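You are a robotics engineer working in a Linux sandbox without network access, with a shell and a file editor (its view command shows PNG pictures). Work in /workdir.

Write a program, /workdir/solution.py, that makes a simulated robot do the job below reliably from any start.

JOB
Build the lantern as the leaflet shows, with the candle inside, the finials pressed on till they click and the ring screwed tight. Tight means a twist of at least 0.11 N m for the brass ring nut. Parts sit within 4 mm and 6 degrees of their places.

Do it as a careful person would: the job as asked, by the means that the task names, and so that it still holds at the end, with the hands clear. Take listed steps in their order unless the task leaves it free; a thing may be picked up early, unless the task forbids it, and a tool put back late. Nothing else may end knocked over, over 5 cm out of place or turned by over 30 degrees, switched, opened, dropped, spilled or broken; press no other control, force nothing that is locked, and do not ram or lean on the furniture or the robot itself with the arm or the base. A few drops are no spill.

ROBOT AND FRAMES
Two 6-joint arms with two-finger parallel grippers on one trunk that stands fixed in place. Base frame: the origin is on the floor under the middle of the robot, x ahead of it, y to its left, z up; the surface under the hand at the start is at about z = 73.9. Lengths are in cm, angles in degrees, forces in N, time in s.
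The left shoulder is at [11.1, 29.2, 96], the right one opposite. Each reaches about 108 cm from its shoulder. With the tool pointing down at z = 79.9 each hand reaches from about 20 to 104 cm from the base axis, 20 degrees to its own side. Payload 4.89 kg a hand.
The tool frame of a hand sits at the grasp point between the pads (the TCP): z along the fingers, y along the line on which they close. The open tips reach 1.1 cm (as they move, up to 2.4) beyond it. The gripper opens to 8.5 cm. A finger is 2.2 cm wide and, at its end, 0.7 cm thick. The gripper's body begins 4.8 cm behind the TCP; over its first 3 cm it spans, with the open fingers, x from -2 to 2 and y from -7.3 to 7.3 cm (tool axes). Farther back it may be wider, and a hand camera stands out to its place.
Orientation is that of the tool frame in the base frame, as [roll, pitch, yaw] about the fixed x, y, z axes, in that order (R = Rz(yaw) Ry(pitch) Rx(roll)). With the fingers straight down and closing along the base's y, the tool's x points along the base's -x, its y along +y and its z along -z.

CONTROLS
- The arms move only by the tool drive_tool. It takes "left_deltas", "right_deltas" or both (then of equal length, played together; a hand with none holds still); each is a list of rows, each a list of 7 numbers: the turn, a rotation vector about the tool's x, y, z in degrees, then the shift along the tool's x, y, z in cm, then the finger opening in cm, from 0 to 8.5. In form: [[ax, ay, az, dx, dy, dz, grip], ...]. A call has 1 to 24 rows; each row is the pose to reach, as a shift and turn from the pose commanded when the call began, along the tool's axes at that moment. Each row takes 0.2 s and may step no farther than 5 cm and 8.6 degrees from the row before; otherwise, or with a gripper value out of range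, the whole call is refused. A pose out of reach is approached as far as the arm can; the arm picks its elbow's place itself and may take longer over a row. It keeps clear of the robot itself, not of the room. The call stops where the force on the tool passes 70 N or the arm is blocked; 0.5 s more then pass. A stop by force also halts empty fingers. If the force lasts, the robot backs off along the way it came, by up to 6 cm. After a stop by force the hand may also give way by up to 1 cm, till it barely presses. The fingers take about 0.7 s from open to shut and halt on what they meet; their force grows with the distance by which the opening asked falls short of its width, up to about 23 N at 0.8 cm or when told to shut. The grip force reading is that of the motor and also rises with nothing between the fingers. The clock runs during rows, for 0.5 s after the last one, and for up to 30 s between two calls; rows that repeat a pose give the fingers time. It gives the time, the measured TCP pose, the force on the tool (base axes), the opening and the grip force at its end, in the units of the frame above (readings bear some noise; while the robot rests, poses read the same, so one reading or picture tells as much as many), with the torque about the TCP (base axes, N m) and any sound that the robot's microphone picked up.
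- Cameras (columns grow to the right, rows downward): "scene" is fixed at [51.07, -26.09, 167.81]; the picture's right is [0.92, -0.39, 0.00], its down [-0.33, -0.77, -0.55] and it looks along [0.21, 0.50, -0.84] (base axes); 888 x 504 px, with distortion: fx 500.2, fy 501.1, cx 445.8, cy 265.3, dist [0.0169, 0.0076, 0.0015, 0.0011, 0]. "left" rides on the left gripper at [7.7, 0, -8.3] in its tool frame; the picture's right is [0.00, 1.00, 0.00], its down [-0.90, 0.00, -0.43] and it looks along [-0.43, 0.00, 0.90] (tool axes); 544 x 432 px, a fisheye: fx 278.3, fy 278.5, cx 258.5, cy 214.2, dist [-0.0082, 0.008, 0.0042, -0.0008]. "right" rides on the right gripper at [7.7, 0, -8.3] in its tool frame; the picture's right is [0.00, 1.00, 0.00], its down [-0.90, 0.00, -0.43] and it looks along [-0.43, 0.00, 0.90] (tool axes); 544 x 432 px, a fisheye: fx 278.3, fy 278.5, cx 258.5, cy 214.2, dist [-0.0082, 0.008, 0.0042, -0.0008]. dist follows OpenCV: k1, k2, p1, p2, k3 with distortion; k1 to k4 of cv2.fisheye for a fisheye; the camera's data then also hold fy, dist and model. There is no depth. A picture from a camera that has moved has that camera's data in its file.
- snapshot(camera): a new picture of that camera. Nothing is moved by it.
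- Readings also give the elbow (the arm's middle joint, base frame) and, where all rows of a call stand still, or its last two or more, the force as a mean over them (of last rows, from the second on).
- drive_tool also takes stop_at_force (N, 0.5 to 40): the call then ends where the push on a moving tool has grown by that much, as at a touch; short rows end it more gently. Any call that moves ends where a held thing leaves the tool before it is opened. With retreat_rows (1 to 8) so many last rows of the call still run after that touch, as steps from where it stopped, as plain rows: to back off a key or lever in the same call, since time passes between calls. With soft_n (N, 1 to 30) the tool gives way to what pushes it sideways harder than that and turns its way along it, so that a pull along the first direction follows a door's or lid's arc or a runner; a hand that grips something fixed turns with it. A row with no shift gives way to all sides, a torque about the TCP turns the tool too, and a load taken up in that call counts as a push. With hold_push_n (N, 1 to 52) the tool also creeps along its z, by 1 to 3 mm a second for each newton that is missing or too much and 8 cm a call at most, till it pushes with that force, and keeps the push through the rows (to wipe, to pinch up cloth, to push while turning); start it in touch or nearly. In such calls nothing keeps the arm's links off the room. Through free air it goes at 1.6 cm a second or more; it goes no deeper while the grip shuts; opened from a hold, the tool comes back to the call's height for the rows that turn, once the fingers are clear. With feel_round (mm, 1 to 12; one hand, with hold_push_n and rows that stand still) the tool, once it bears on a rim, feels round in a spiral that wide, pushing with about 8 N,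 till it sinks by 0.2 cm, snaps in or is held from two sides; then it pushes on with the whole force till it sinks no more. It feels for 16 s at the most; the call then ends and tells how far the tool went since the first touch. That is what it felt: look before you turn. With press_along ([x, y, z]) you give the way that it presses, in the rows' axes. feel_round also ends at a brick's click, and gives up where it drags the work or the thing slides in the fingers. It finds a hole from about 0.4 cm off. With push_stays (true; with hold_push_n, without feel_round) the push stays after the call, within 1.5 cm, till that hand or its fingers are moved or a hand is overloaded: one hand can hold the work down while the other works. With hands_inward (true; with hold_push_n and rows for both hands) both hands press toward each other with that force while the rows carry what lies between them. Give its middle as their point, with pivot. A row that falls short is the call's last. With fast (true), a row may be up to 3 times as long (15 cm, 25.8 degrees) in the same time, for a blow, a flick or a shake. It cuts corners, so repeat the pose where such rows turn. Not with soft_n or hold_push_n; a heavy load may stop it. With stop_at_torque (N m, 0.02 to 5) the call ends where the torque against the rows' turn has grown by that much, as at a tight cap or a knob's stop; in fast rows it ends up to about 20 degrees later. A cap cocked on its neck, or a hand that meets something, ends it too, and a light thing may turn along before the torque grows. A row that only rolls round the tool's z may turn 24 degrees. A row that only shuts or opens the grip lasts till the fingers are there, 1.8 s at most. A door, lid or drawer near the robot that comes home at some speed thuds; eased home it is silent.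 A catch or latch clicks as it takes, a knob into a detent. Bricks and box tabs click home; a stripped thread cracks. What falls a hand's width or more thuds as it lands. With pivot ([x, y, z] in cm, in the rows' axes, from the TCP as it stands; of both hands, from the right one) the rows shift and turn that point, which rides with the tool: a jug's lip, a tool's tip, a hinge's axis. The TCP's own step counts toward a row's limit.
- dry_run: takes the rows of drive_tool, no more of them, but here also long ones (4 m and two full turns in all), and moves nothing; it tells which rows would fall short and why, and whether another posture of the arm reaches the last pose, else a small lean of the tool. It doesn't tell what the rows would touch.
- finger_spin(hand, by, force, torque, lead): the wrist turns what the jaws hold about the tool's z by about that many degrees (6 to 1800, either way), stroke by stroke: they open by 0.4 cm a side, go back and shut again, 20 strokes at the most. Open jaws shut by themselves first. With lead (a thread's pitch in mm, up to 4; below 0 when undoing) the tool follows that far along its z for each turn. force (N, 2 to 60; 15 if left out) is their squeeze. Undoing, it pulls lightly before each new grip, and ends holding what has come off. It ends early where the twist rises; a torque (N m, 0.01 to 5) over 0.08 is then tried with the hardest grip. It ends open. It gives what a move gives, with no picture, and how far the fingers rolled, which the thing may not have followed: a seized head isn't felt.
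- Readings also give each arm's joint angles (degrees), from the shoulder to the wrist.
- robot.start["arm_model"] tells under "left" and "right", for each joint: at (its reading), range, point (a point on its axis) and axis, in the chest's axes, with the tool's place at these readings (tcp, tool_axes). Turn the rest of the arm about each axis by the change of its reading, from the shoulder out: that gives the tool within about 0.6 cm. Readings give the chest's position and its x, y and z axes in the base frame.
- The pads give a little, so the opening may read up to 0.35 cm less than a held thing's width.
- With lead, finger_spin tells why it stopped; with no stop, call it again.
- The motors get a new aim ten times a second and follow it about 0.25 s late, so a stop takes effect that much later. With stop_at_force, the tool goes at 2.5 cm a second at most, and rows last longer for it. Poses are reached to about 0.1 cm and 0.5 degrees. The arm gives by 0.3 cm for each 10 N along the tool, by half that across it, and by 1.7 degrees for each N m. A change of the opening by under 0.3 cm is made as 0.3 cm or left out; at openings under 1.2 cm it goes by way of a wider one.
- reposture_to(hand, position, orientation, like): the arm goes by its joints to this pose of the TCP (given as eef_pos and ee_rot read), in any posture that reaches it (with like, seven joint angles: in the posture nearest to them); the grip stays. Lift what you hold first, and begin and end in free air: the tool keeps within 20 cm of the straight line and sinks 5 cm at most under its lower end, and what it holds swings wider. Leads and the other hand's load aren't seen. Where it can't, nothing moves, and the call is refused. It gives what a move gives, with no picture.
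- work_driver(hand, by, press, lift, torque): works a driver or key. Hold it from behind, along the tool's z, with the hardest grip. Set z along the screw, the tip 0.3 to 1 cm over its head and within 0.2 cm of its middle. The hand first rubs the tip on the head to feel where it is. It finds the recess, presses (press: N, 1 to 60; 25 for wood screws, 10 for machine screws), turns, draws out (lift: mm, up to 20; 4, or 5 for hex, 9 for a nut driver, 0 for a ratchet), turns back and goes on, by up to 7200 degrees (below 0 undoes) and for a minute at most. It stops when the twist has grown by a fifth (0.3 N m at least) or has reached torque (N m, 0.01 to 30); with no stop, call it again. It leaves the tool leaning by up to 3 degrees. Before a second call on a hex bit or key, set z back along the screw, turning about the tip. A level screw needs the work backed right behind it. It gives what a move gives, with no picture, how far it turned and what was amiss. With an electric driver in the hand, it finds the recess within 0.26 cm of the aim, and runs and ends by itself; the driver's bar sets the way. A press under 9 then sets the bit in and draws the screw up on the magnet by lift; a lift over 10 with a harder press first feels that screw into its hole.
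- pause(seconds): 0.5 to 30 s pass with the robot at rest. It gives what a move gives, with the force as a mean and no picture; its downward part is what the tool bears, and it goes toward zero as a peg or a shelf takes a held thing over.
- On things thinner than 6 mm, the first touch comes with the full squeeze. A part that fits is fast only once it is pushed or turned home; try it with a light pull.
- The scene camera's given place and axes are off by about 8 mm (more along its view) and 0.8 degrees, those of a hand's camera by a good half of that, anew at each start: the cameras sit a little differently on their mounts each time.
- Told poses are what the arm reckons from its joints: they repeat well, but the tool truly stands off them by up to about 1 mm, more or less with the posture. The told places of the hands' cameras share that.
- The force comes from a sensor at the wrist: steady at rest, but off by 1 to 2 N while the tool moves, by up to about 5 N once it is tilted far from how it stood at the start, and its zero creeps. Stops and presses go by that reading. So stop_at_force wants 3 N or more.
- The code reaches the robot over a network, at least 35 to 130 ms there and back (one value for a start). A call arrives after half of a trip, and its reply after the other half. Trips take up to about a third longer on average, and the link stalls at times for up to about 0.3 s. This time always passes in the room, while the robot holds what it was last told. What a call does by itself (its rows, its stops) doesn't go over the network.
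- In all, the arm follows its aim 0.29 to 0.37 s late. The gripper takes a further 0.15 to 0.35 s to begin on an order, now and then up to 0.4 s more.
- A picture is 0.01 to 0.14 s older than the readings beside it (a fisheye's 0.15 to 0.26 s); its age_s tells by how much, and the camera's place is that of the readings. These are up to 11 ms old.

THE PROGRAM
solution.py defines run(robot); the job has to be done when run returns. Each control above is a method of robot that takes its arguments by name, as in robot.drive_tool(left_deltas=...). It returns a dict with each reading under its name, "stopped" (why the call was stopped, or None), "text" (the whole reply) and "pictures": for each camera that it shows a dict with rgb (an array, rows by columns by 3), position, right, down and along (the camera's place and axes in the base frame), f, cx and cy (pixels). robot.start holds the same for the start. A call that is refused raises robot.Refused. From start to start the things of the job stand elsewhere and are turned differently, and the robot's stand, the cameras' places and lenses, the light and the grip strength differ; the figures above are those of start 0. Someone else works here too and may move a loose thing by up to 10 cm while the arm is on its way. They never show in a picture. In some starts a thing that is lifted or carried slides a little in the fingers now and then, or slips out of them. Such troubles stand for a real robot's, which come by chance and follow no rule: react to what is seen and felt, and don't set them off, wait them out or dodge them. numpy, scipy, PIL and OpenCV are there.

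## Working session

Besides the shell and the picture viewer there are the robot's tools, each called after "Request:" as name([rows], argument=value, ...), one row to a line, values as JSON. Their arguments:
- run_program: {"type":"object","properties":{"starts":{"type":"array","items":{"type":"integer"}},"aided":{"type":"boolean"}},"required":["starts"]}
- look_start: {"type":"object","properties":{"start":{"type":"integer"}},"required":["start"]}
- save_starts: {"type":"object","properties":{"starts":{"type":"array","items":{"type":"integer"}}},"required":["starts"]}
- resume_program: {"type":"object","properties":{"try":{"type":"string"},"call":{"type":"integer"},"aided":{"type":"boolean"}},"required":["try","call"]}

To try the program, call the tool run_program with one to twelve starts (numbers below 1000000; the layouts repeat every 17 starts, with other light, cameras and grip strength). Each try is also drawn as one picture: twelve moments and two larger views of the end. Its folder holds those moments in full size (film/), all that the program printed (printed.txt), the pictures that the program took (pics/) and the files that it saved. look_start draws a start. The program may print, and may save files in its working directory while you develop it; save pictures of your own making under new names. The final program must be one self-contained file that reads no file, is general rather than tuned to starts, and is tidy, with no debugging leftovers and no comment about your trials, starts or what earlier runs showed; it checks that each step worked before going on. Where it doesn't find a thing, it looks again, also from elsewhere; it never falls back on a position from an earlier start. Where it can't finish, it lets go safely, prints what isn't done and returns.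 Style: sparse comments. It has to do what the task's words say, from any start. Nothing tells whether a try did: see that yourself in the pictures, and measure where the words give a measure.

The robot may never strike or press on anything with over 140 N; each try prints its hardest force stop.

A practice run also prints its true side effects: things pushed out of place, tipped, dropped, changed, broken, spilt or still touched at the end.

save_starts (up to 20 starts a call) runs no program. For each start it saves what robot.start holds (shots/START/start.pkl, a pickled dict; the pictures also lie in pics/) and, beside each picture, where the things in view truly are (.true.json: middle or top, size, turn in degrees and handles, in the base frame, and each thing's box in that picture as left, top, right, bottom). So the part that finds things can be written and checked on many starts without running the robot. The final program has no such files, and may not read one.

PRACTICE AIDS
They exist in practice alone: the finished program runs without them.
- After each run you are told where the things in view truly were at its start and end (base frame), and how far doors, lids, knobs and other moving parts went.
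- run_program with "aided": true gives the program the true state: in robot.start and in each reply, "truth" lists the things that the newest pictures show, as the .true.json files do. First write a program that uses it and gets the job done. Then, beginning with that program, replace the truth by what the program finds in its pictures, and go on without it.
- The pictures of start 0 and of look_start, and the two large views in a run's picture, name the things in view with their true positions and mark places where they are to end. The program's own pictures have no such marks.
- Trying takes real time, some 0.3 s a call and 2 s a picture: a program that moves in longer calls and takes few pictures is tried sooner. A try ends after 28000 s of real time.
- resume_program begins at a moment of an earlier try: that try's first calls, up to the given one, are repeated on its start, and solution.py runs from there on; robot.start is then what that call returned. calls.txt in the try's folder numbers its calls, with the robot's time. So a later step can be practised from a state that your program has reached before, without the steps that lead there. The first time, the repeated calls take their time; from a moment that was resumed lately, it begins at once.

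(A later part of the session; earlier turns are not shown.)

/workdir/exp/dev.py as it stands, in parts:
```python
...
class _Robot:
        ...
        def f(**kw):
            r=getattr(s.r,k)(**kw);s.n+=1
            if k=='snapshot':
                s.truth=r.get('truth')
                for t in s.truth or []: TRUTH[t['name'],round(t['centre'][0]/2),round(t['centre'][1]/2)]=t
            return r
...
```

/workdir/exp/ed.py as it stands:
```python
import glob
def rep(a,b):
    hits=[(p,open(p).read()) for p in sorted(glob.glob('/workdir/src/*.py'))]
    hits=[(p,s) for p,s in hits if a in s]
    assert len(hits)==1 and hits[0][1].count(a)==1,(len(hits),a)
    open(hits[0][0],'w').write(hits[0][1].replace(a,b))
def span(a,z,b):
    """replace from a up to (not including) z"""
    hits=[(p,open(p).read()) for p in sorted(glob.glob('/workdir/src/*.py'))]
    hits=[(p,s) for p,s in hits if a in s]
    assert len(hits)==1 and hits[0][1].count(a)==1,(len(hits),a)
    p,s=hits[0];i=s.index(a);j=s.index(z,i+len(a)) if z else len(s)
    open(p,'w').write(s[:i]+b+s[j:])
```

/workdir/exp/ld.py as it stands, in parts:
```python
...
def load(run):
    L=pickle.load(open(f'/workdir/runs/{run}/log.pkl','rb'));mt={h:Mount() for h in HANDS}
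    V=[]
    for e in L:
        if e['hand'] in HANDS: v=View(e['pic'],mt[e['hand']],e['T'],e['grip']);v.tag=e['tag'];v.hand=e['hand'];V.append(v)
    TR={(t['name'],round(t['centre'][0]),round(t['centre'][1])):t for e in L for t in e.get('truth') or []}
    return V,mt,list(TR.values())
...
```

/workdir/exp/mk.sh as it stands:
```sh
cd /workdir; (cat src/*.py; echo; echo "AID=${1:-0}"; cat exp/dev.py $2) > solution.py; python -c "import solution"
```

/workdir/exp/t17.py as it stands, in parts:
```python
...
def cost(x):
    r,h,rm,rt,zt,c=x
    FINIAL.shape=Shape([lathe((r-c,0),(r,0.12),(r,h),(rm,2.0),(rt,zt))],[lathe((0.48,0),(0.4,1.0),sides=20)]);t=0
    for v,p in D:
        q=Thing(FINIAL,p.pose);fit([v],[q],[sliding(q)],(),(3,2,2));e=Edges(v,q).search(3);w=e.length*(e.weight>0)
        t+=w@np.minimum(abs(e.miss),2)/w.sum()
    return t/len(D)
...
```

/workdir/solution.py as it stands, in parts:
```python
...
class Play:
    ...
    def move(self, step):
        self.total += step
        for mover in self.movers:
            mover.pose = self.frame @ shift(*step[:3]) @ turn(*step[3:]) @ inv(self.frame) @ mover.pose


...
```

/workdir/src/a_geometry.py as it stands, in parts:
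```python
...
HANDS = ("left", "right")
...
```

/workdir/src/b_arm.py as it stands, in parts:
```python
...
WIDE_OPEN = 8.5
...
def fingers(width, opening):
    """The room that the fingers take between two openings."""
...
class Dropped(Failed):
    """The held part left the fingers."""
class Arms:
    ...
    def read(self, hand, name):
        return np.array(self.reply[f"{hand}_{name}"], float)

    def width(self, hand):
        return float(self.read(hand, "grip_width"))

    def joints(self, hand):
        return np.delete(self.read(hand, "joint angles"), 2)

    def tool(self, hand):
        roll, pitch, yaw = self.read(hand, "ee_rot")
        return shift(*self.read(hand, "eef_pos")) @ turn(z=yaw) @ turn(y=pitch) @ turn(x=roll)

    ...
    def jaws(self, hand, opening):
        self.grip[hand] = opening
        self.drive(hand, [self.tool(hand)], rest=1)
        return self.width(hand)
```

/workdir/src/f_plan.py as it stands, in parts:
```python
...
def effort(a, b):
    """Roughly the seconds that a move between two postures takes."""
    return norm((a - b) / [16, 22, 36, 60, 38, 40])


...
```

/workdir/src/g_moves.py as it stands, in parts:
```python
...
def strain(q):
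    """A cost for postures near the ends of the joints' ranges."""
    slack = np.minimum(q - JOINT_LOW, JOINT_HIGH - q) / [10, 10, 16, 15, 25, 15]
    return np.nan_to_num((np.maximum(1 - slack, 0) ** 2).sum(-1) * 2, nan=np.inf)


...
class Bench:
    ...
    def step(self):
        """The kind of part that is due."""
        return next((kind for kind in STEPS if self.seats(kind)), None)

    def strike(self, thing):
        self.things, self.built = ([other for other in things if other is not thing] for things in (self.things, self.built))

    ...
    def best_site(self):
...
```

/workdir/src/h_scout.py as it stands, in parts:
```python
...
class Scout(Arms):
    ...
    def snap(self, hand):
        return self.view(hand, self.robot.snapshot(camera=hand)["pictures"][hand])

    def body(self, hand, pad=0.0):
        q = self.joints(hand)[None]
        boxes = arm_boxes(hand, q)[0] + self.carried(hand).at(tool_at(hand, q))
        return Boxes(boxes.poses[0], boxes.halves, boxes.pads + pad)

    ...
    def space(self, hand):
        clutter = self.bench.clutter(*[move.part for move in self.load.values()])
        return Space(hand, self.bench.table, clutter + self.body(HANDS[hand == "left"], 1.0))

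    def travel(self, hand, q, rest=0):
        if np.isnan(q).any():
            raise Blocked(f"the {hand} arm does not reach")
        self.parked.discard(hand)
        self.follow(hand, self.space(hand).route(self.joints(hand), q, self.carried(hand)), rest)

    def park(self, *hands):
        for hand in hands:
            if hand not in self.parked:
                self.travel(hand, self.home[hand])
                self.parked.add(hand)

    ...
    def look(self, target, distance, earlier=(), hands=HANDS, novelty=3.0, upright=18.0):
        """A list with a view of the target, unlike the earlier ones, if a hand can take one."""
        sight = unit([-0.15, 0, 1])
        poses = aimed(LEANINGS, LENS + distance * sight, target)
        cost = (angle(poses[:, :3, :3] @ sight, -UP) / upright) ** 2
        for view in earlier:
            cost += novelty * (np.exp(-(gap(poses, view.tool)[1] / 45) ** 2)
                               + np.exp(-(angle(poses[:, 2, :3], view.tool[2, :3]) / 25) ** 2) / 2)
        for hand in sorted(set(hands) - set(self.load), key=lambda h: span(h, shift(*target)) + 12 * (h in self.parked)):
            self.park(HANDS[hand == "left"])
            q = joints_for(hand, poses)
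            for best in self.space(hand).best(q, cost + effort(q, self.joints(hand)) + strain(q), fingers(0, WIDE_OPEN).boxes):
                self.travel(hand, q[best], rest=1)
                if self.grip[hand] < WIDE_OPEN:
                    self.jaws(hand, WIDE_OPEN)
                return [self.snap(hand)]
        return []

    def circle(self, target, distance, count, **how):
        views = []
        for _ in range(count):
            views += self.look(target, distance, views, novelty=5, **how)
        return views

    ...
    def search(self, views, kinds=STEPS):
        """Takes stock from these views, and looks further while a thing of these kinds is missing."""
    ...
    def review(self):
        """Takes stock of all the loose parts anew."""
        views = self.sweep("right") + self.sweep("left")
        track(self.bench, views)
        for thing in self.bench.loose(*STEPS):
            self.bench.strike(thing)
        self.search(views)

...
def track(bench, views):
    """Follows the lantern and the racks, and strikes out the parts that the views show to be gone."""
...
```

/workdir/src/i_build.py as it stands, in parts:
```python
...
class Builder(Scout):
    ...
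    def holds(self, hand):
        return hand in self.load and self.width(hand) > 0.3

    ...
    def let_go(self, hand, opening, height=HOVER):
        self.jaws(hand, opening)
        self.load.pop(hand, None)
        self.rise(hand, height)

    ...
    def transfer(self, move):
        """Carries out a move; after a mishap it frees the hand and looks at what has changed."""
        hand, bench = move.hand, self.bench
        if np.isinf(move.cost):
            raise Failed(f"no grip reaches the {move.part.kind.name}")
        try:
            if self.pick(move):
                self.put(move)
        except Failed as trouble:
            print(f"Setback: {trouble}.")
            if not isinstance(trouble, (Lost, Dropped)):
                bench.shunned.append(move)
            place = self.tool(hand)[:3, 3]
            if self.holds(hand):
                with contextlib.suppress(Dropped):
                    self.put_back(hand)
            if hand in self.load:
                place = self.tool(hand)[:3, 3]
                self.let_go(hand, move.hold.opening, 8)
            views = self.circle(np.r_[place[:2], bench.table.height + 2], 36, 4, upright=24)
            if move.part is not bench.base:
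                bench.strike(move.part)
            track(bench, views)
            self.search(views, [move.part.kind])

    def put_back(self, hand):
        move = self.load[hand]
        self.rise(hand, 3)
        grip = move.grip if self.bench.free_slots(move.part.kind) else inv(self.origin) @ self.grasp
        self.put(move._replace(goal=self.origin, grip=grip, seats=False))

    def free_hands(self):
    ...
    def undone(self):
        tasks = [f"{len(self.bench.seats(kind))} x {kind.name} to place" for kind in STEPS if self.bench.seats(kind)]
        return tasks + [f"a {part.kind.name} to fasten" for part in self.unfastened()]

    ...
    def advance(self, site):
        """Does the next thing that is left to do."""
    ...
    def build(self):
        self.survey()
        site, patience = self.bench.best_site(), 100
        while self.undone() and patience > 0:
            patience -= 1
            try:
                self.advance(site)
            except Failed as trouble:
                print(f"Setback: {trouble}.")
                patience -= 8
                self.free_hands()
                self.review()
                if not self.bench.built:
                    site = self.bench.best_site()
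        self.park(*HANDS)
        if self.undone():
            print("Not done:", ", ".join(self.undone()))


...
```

```bash
cd /workdir && python - <<'E'
exec(open('/workdir/exp/ed.py').read())
rep('self.body(HANDS[hand == "left"], 1.0))','self.body(HANDS[hand == "left"], 4.5))')
span('''            place = self.tool(hand)[:3, 3]
            if self.holds(hand):''','''    def put_back''','''            if hand in self.load or not isinstance(trouble, Blocked):
                self.recover(move)

    def recover(self, move):
        """Frees the hand and looks at what has changed."""
        hand, bench = move.hand, self.bench
        if self.holds(hand):
            with contextlib.suppress(Dropped):
                self.put_back(hand)
        place = move.part.centre
        if hand in self.load:
            place = self.tool(hand)[:3, 3]
            self.let_go(hand, move.hold.opening, 8)
        views = self.circle(np.r_[place[:2], bench.table.height + 2], 36, 4, upright=24)
        if move.part is not bench.base:
            bench.strike(move.part)
        track(bench, views)
        self.search(views, [move.part.kind, bench.step()])

''')
rep('''        """Carries out a move; after a mishap it frees the hand and looks at what has changed."""
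        hand, bench = move.hand, self.bench
''','')
rep("if hand in self.load or not isinstance(trouble, Blocked)","if self.load or not isinstance(trouble, Blocked)")
span('''        site, patience = self.bench.best_site(), 100''','''        if self.undone():
            print''','''        site, patience, unsure = self.bench.best_site(), 110, False
        while self.undone() and patience > 0:
            patience -= 1
            try:
                if unsure:
                    self.review()
                    site, unsure = site if self.bench.built else self.bench.best_site(), False
                else:
                    self.advance(site)
            except Failed as trouble:
                print(f"Setback: {trouble}.")
                patience, unsure = patience - 10, True
                self.free_hands()
        self.park(*HANDS)
''')
rep('''            for best in self.space(hand).best(q, cost + effort(q, self.joints(hand)) + strain(q), fingers(0, WIDE_OPEN).boxes):
                self.travel(hand, q[best], rest=1)
                if self.grip[hand] < WIDE_OPEN:
                    self.jaws(hand, WIDE_OPEN)
                return [self.snap(hand)]''','''            free = self.space(hand).best(q, cost + effort(q, self.joints(hand)) + strain(q), fingers(0, WIDE_OPEN).boxes)
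            for best in itertools.islice(free, 3):
                with contextlib.suppress(Blocked):
                    self.travel(hand, q[best], rest=1)
                    if self.grip[hand] < WIDE_OPEN:
                        self.jaws(hand, WIDE_OPEN)
                    return [self.snap(hand)]''')
rep('''        for view in earlier:
            cost +=''','''        cost[poses[:, 2, 3] < self.bench.table.height + 14] = np.inf
        for view in earlier:
            cost +=''')
E
cat > exp/drop.py <<'E'
import zlib
_S={}
_call=Arms.call
def _dcall(s,control,**k):
    if 'rng' not in _S:
        r=_S['rng']=np.random.default_rng(zlib.crc32(s.robot.start['pictures']['scene']['rgb'].tobytes()))
        _S['todo']={str(n):int(r.integers(4 if n in('post','panel','finial') else 1)) for n in r.choice(DROPS[0],DROPS[2],False,np.array(DROPS[1])/sum(DROPS[1]))}
    if control=='drive_tool' and s.load and any(f.name=='go' for f in traceback.extract_stack()):
        (h,m),=s.load.items();n=m.part.kind.name
        if m.seats and _S['todo'].get(n)==sum(t.kind is m.part.kind for t in s.bench.built):
            del _S['todo'][n];rows=k[h+'_deltas'];i=int(_S['rng'].integers(max(len(rows)-4,1)));rows=rows[:i+3]
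            for row in rows[i:]: row[6]=min(s.width(h)+2,8.5)
            _call(s,control,**{h+'_deltas':rows});print('  FORCED',n,s.tool(h)[:3,3].round());s.grip[h]=rows[-1][6]
            raise Dropped('forced drop')
    return _call(s,control,**k)
Arms.call=_dcall
DROPS=(['post','panel','top frame','roof','finial','ring nut','candle'],[4,4,2,2,1,1,1],3)
E
sh exp/mk.sh 0 exp/drop.py
```

```text
(no output)
```

Request:
run_program(starts=[18,19,20,21,23,24,25,27], aided=true)

```text
start 18: the program ran to its end; ended at 479 s after 259 calls; force stops 0; side effects: la post0 is still touched; picture: runs/035_start18/film.png
truly, at the start (base frame, cm): lantern base middle [77.6, -45.3, 74.6], turned -127.0 degrees; grooved post middle [99.1, -17.7, 81.1], turned -127.0 degrees; lantern panel middle [68.7, -53.7, 79.5], turned -36.0 degrees; grooved post middle [95.8, -22.2, 81.1], turned 53.0 degrees; lantern panel middle [66.0, -57.5, 79.5], turned -36.0 degrees; grooved post middle [92.4, -26.7, 81.1], turned -37.0 degrees; lantern panel middle [63.3, -61.2, 79.5], turned -36.0 degrees; grooved post middle [89.0, -31.1, 81.1], turned 143.0 degrees; lantern panel middle [60.6, -64.9, 79.5], turned -36.0 degrees; battery candle middle [99.3, -2.0, 76.2], turned 102.0 degrees; top frame middle [50.1, -49.0, 73.9], turned -53.0 degrees; lantern roof middle [42.9, -69.8, 76.4], turned 164.0 degrees; pointed finial middle [66.8, -39.5, 74.2], turned -133.0 degrees; pointed finial middle [88.5, -15.5, 74.2], turned 135.0 degrees; pointed finial middle [82.0, -27.1, 74.2], turned 96.0 degrees; pointed finial middle [92.3, -37.5, 74.2], turned -128.0 degrees
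truly, at the end (base frame, cm): lantern base middle [77.6, -45.3, 74.6], turned -127.0 degrees; grooved post middle [76.7, -39.4, 86.2], turned -127.0 degrees; lantern panel middle [68.7, -53.7, 79.5], turned -36.0 degrees; grooved post middle [78.4, -51.5, 81.7], turned 53.0 degrees; lantern panel middle [66.0, -57.5, 79.5], turned -36.0 degrees; grooved post middle [83.7, -44.5, 81.7], turned 143.0 degrees; lantern panel middle [63.3, -61.2, 79.5], turned -36.0 degrees; grooved post middle [77.3, -39.9, 76.9], turned 69.0 degrees; lantern panel middle [60.6, -64.9, 79.5], turned -36.0 degrees; battery candle middle [77.6, -45.3, 77.2], turned 86.0 degrees; top frame middle [50.1, -49.0, 73.9], turned -53.0 degrees; lantern roof middle [42.9, -69.8, 76.4], turned 164.0 degrees; pointed finial middle [66.8, -39.5, 74.2], turned -133.0 degrees; pointed finial middle [88.5, -15.5, 74.2], turned 135.0 degrees; pointed finial middle [82.0, -27.1, 74.2], turned 96.0 degrees; pointed finial middle [92.4, -37.6, 74.2], turned -110.0 degrees

start 19: the program ran to its end; ended at 1853 s after 913 calls; force stops 0; side effects: none; picture: runs/035_start19/film.png
truly, at the start (base frame, cm): lantern base middle [79.9, -3.0, 74.7], turned 14.0 degrees; grooved post middle [82.4, 32.5, 81.2], turned -72.0 degrees; lantern panel middle [86.5, -29.4, 79.6], turned -26.0 degrees; grooved post middle [84.2, 27.2, 81.2], turned 108.0 degrees; lantern panel middle [84.5, -33.5, 79.6], turned -26.0 degrees; grooved post middle [85.9, 21.8, 81.2], turned 18.0 degrees; lantern panel middle [82.5, -37.7, 79.6], turned -26.0 degrees; grooved post middle [87.7, 16.5, 81.2], turned -162.0 degrees; lantern panel middle [80.5, -41.8, 79.6], turned -26.0 degrees; battery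 candle middle [59.0, -18.4, 76.4], turned 170.0 degrees; top frame middle [68.5, -25.0, 74.0], turned 168.0 degrees; lantern roof middle [61.6, -39.8, 76.6], turned 104.0 degrees; pointed finial middle [72.3, 11.5, 74.4], turned -97.0 degrees; pointed finial middle [60.6, -2.1, 74.4], turned 112.0 degrees; pointed finial middle [100.1, 34.9, 74.4], turned 148.0 degrees; pointed finial middle [90.8, 8.0, 74.4], turned -3.0 degrees
truly, at the end (base frame, cm): lantern base middle [80.0, -3.0, 74.7], turned 15.0 degrees; grooved post middle [85.4, -6.2, 81.8], turned 104.0 degrees; lantern panel middle [81.2, -7.3, 81.4], turned -166.0 degrees; grooved post middle [74.7, 0.2, 81.9], turned -74.0 degrees; lantern panel middle [75.8, -4.1, 81.4], turned 104.0 degrees; grooved post middle [76.8, -8.4, 81.9], turned 15.0 degrees; lantern panel middle [78.9, 1.3, 81.4], turned 14.0 degrees; grooved post middle [83.2, 2.3, 81.8], turned -165.0 degrees; lantern panel middle [84.3, -2.0, 81.4], turned -75.0 degrees; battery candle middle [80.1, -3.1, 77.4], turned -32.0 degrees; top frame middle [80.0, -3.0, 87.7], turned -75.0 degrees; lantern roof middle [78.3, -3.5, 91.0], turned 13.0 degrees; pointed finial middle [74.7, 0.2, 89.5], turned 125.0 degrees; pointed finial middle [85.4, -6.2, 89.5], turned -127.0 degrees; pointed finial middle [76.8, -8.4, 89.5], turned -136.0 degrees; pointed finial middle [83.2, 2.3, 89.5], turned 111.0 degrees

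start 20: the program ran to its end; ended at 1079 s after 514 calls; force stops 0; side effects: none; picture: runs/035_start20/film.png
truly, at the start (base frame, cm): lantern base middle [88.0, 6.3, 74.8], turned 83.0 degrees; grooved post middle [89.2, 48.1, 81.3], turned -97.0 degrees; lantern panel middle [92.1, -12.5, 79.7], turned -3.0 degrees; grooved post middle [88.5, 42.6, 81.3], turned 83.0 degrees; lantern panel middle [91.9, -17.1, 79.7], turned -3.0 degrees; grooved post middle [87.9, 37.0, 81.3], turned -7.0 degrees; lantern panel middle [91.7, -21.7, 79.7], turned -3.0 degrees; grooved post middle [87.2, 31.5, 81.3], turned 173.0 degrees; lantern panel middle [91.5, -26.3, 79.7], turned -3.0 degrees; battery candle middle [74.0, 19.6, 76.5], turned 51.0 degrees; top frame middle [74.8, -14.6, 74.1], turned -158.0 degrees; lantern roof middle [75.6, -36.0, 76.7], turned -92.0 degrees; pointed finial middle [78.9, 35.7, 74.5], turned -48.0 degrees; pointed finial middle [74.3, 39.0, 74.5], turned -111.0 degrees; pointed finial middle [97.4, 49.7, 74.5], turned 89.0 degrees; pointed finial middle [84.8, 23.0, 74.5], turned 137.0 degrees
truly, at the end (base frame, cm): lantern base middle [72.6, 3.1, 74.8], turned -179.0 degrees; grooved post middle [68.2, -0.6, 82.1], turned 1.0 degrees; lantern panel middle [68.1, 3.7, 81.9], turned -90.0 degrees; grooved post middle [77.0, 8.4, 82.1], turned -179.0 degrees; lantern panel middle [72.5, 8.2, 81.5], turned 1.0 degrees; grooved post middle [68.1, 8.1, 82.0], turned -89.0 degrees; lantern panel middle [72.7, -0.6, 81.5], turned 1.0 degrees; grooved post middle [77.4, -0.4, 82.1], turned 91.0 degrees; lantern panel middle [77.2, 4.0, 81.9], turned -87.0 degrees; top frame middle [72.7, -4.3, 81.1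], turned 149.0 degrees; lantern roof middle [75.6, -36.0, 76.7], turned -92.0 degrees; pointed finial middle [78.9, 35.7, 74.5], turned -48.0 degrees; pointed finial middle [74.3, 39.0, 74.5], turned -111.0 degrees; pointed finial middle [97.4, 49.7, 74.5], turned 89.0 degrees; pointed finial middle [84.8, 23.0, 74.5], turned 137.0 degrees; brass ring nut middle [66.1, 28.9, 74.3], turned 3.0 degrees

start 21: the program ran to its end; ended at 1291 s after 660 calls; force stops 0; side effects: none; picture: runs/035_start21/film.png
truly, at the start (base frame, cm): lantern base middle [80.1, 9.6, 74.9], turned -135.0 degrees; grooved post middle [90.0, 41.6, 81.4], turned -101.0 degrees; lantern panel middle [86.1, -12.6, 79.8], turned -1.0 degrees; grooved post middle [89.0, 36.1, 81.4], turned 79.0 degrees; lantern panel middle [86.1, -17.2, 79.8], turned -1.0 degrees; grooved post middle [87.9, 30.6, 81.4], turned -11.0 degrees; lantern panel middle [86.0, -21.8, 79.8], turned -1.0 degrees; grooved post middle [86.9, 25.1, 81.4], turned 169.0 degrees; lantern panel middle [86.0, -26.4, 79.8], turned -1.0 degrees; battery candle middle [98.8, 33.7, 76.5], turned 133.0 degrees; top frame middle [71.3, -8.8, 74.2], turned 176.0 degrees; lantern roof middle [69.1, -28.4, 76.7], turned 71.0 degrees; pointed finial middle [74.0, 50.4, 74.5], turned 119.0 degrees; pointed finial middle [67.2, 54.3, 74.5], turned -82.0 degrees; pointed finial middle [77.4, 39.4, 74.5], turned 39.0 degrees; pointed finial middle [72.2, 26.8, 74.5], turned 137.0 degrees
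truly, at the end (base frame, cm): lantern base middle [69.4, 9.1, 74.9], turned 175.0 degrees; grooved post middle [65.4, 13.9, 82.0], turned -95.0 degrees; lantern panel middle [86.1, -12.6, 79.8], turned -1.0 degrees; grooved post middle [87.6, 29.3, 76.6], turned -86.0 degrees; lantern panel middle [86.1, -17.2, 79.8], turned -1.0 degrees; grooved post middle [74.1, 13.1, 82.0], turned 174.0 degrees; lantern panel middle [86.0, -21.8, 79.8], turned -1.0 degrees; grooved post middle [73.3, 4.3, 82.0], turned 85.0 degrees; lantern panel middle [86.0, -26.4, 79.8], turned -1.0 degrees; battery candle middle [69.4, 9.1, 77.5], turned 101.0 degrees; top frame middle [71.3, -8.8, 74.2], turned 176.0 degrees; lantern roof middle [69.1, -28.4, 76.7], turned 71.0 degrees; pointed finial middle [74.0, 50.4, 74.5], turned 119.0 degrees; pointed finial middle [67.2, 54.3, 74.5], turned -82.0 degrees; pointed finial middle [77.4, 39.4, 74.5], turned 39.0 degrees; pointed finial middle [72.2, 26.8, 74.5], turned 137.0 degrees

start 23: the program ran to its end; ended at 1284 s after 555 calls; force stops 0; side effects: none; picture: runs/035_start23/film.png
truly, at the start (base frame, cm): lantern base middle [82.4, 22.1, 76.1], turned -85.0 degrees; grooved post middle [83.3, 52.3, 82.6], turned -74.0 degrees; lantern panel middle [90.9, -6.3, 81.0], turned 9.0 degrees; grooved post middle [84.9, 46.9, 82.6], turned 106.0 degrees; lantern panel middle [91.6, -10.8, 81.0], turned 9.0 degrees; grooved post middle [86.4, 41.5, 82.6], turned 16.0 degrees; lantern panel middle [92.2, -15.4, 81.0], turned 9.0 degrees; grooved post middle [88.0, 36.2, 82.6], turned -164.0 degrees; lantern panel middle [92.9, -19.9, 81.0], turned 9.0 degrees; battery candle middle [72.4, 37.8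, 77.7], turned 177.0 degrees; top frame middle [83.6, 3.7, 75.4], turned 10.0 degrees; lantern roof middle [91.9, -29.8, 78.0], turned -58.0 degrees; pointed finial middle [90.7, 61.4, 75.8], turned -119.0 degrees; pointed finial middle [64.7, 55.7, 75.8], turned -170.0 degrees; pointed finial middle [72.6, 31.9, 75.8], turned -169.0 degrees; pointed finial middle [74.2, 4.4, 75.8], turned -16.0 degrees
truly, at the end (base frame, cm): lantern base middle [78.0, -6.7, 76.1], turned -171.0 degrees; grooved post middle [74.3, -11.8, 83.2], turned 8.0 degrees; lantern panel middle [73.7, -7.4, 82.8], turned -82.0 degrees; lantern panel middle [77.3, -2.3, 82.8], turned 8.0 degrees; grooved post middle [83.1, -10.4, 83.2], turned 99.0 degrees; lantern panel middle [78.7, -11.1, 82.8], turned 8.0 degrees; grooved post middle [73.0, -3.0, 83.2], turned -81.0 degrees; lantern panel middle [82.4, -6.1, 82.8], turned 98.0 degrees; battery candle middle [78.1, -6.6, 78.7], turned -153.0 degrees; top frame middle [78.0, -6.7, 89.0], turned 8.0 degrees; lantern roof middle [78.1, -6.7, 91.8], turned 99.0 degrees; pointed finial middle [81.8, -1.7, 90.9], turned 121.0 degrees; pointed finial middle [74.3, -11.8, 90.9], turned -89.0 degrees; pointed finial middle [83.1, -10.4, 90.9], turned -119.0 degrees; pointed finial middle [73.0, -3.0, 90.9], turned 166.0 degrees; brass ring nut middle [78.1, -6.7, 96.1], turned 126.0 degrees

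start 24: the program ran to its end; ended at 397 s after 195 calls; force stops 0; side effects: la panel3 is still touched; picture: runs/035_start24/film.png
truly, at the start (base frame, cm): lantern base middle [87.7, 10.1, 75.8], turned -82.0 degrees; grooved post middle [90.5, 42.7, 82.3], turned -91.0 degrees; lantern panel middle [87.2, -14.3, 80.7], turned -15.0 degrees; grooved post middle [90.4, 37.1, 82.3], turned 89.0 degrees; lantern panel middle [86.0, -18.7, 80.7], turned -15.0 degrees; grooved post middle [90.3, 31.5, 82.3], turned -1.0 degrees; lantern panel middle [84.8, -23.2, 80.7], turned -15.0 degrees; grooved post middle [90.1, 25.9, 82.3], turned 179.0 degrees; lantern panel middle [83.7, -27.6, 80.7], turned -15.0 degrees; battery candle middle [74.0, 18.7, 77.5], turned -162.0 degrees; top frame middle [69.0, -12.9, 75.1], turned -24.0 degrees; lantern roof middle [73.4, -28.9, 77.7], turned 160.0 degrees; pointed finial middle [89.7, 52.0, 75.5], turned 117.0 degrees; pointed finial middle [105.6, 32.6, 75.5], turned -29.0 degrees; pointed finial middle [83.0, 32.1, 75.5], turned 130.0 degrees; pointed finial middle [67.3, 8.2, 75.5], turned 77.0 degrees
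truly, at the end (base frame, cm): lantern base middle [77.0, 0.2, 75.8], turned 66.0 degrees; grooved post middle [74.8, 6.1, 82.9], turned -113.0 degrees; lantern panel middle [81.1, -1.5, 82.5], turned -113.0 degrees; grooved post middle [79.3, -5.6, 82.9], turned 66.0 degrees; lantern panel middle [86.0, -18.7, 80.7], turned -15.0 degrees; grooved post middle [71.3, -2.1, 82.9], turned -23.0 degrees; lantern panel middle [84.8, -23.2, 80.7], turned -15.0 degrees; grooved post middle [82.8, 2.4, 82.9], turned 156.0 degrees; lantern panel middle [79.0, 3.9, 94.8], turned -24.0 degrees; battery candle middle [77.0, 0.3, 78.5], turned 85.0 degrees; top frame middle [69.0, -12.9, 75.1], turned -24.0 degrees; lantern roof middle [73.4, -28.9, 77.7], turned 160.0 degrees; pointed finial middle [89.7, 52.0, 75.5], turned 117.0 degrees; pointed finial middle [105.6, 32.6, 75.5], turned -29.0 degrees; pointed finial middle [83.0, 32.1, 75.5], turned 130.0 degrees; pointed finial middle [67.3, 8.2, 75.5], turned 77.0 degrees

start 25: the program ran to its end; ended at 953 s after 454 calls; force stops 0; side effects: none; picture: runs/035_start25/film.png
truly, at the start (base frame, cm): lantern base middle [76.7, 6.0, 74.9], turned -67.0 degrees; grooved post middle [90.9, 38.8, 81.4], turned -96.0 degrees; lantern panel middle [87.5, -17.3, 79.8], turned -11.0 degrees; grooved post middle [90.3, 33.3, 81.4], turned 84.0 degrees; lantern panel middle [86.6, -21.8, 79.8], turned -11.0 degrees; grooved post middle [89.7, 27.7, 81.4], turned -6.0 degrees; lantern panel middle [85.7, -26.3, 79.8], turned -11.0 degrees; grooved post middle [89.2, 22.1, 81.4], turned 174.0 degrees; lantern panel middle [84.9, -30.8, 79.8], turned -11.0 degrees; battery candle middle [63.7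, 21.6, 76.6], turned 60.0 degrees; top frame middle [73.6, -12.9, 74.2], turned 88.0 degrees; lantern roof middle [72.6, -34.7, 76.8], turned 69.0 degrees; pointed finial middle [64.1, 30.2, 74.6], turned 162.0 degrees; pointed finial middle [76.1, 29.3, 74.6], turned 16.0 degrees; pointed finial middle [76.7, 38.2, 74.6], turned 45.0 degrees; pointed finial middle [91.1, 6.2, 74.6], turned -62.0 degrees
truly, at the end (base frame, cm): lantern base middle [71.1, 4.7, 74.9], turned -2.0 degrees; grooved post middle [66.9, 9.2, 82.0], turned -92.0 degrees; lantern panel middle [87.5, -17.3, 79.8], turned -11.0 degrees; grooved post middle [75.4, 0.1, 82.0], turned 88.0 degrees; lantern panel middle [86.6, -21.8, 79.8], turned -11.0 degrees; grooved post middle [95.6, 26.8, 75.9], turned 174.0 degrees; lantern panel middle [85.7, -26.3, 79.8], turned -11.0 degrees; grooved post middle [75.7, 8.9, 82.0], turned 178.0 degrees; lantern panel middle [84.9, -30.8, 79.8], turned -11.0 degrees; battery candle middle [71.2, 4.7, 77.6], turned 60.0 degrees; top frame middle [73.6, -12.9, 74.2], turned 88.0 degrees; lantern roof middle [72.6, -34.7, 76.8], turned 69.0 degrees; pointed finial middle [64.1, 30.2, 74.6], turned 162.0 degrees; pointed finial middle [76.1, 29.3, 74.6], turned 16.0 degrees; pointed finial middle [76.7, 38.2, 74.6], turned 45.0 degrees; pointed finial middle [91.1, 6.2, 74.6], turned -62.0 degrees

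start 27: the program ran to its end; ended at 151 s after 58 calls; force stops 0; side effects: none; picture: runs/035_start27/film.png
truly, at the start (base frame, cm): lantern base middle [85.6, 7.9, 74.7], turned 98.0 degrees; grooved post middle [86.7, 42.6, 81.2], turned -76.0 degrees; lantern panel middle [91.0, -7.3, 79.6], turned 33.0 degrees; grooved post middle [88.1, 37.2, 81.2], turned 104.0 degrees; lantern panel middle [93.6, -11.1, 79.6], turned 33.0 degrees; grooved post middle [89.5, 31.8, 81.2], turned 14.0 degrees; lantern panel middle [96.1, -15.0, 79.6], turned 33.0 degrees; grooved post middle [90.9, 26.4, 81.2], turned -166.0 degrees; lantern panel middle [98.6, -18.9, 79.6], turned 33.0 degrees; battery candle middle [64.4, 13.3, 76.3], turned 151.0 degrees; top frame middle [69.6, -12.7, 74.0], turned 175.0 degrees; lantern roof middle [67.9, -33.4, 76.6], turned 25.0 degrees; pointed finial middle [66.5, 25.8, 74.4], turned 24.0 degrees; pointed finial middle [79.9, 19.4, 74.4], turned 99.0 degrees; pointed finial middle [72.1, -0.7, 74.4], turned 177.0 degrees; pointed finial middle [67.0, -0.2, 74.4], turned 96.0 degrees
truly, at the end (base frame, cm): lantern base middle [88.5, 4.4, 74.7], turned 97.0 degrees; grooved post middle [86.7, 42.6, 81.2], turned -76.0 degrees; lantern panel middle [91.0, -7.3, 79.6], turned 33.0 degrees; grooved post middle [88.1, 37.2, 81.2], turned 104.0 degrees; lantern panel middle [93.6, -11.1, 79.6], turned 33.0 degrees; grooved post middle [89.5, 31.8, 81.2], turned 14.0 degrees; lantern panel middle [96.1, -15.0, 79.6], turned 33.0 degrees; grooved post middle [90.9, 26.4, 81.2], turned -166.0 degrees; lantern panel middle [98.6, -18.9, 79.6], turned 33.0 degrees; battery candle middle [64.4, 13.3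, 76.3], turned 151.0 degrees; top frame middle [69.4, 41.7, 74.0], turned -88.0 degrees; lantern roof middle [67.9, -33.4, 76.6], turned 25.0 degrees; pointed finial middle [66.5, 25.8, 74.4], turned 24.0 degrees; pointed finial middle [79.9, 19.4, 74.4], turned 99.0 degrees; pointed finial middle [72.1, -0.7, 74.4], turned 177.0 degrees; pointed finial middle [67.0, -0.2, 74.4], turned 96.0 degrees
```

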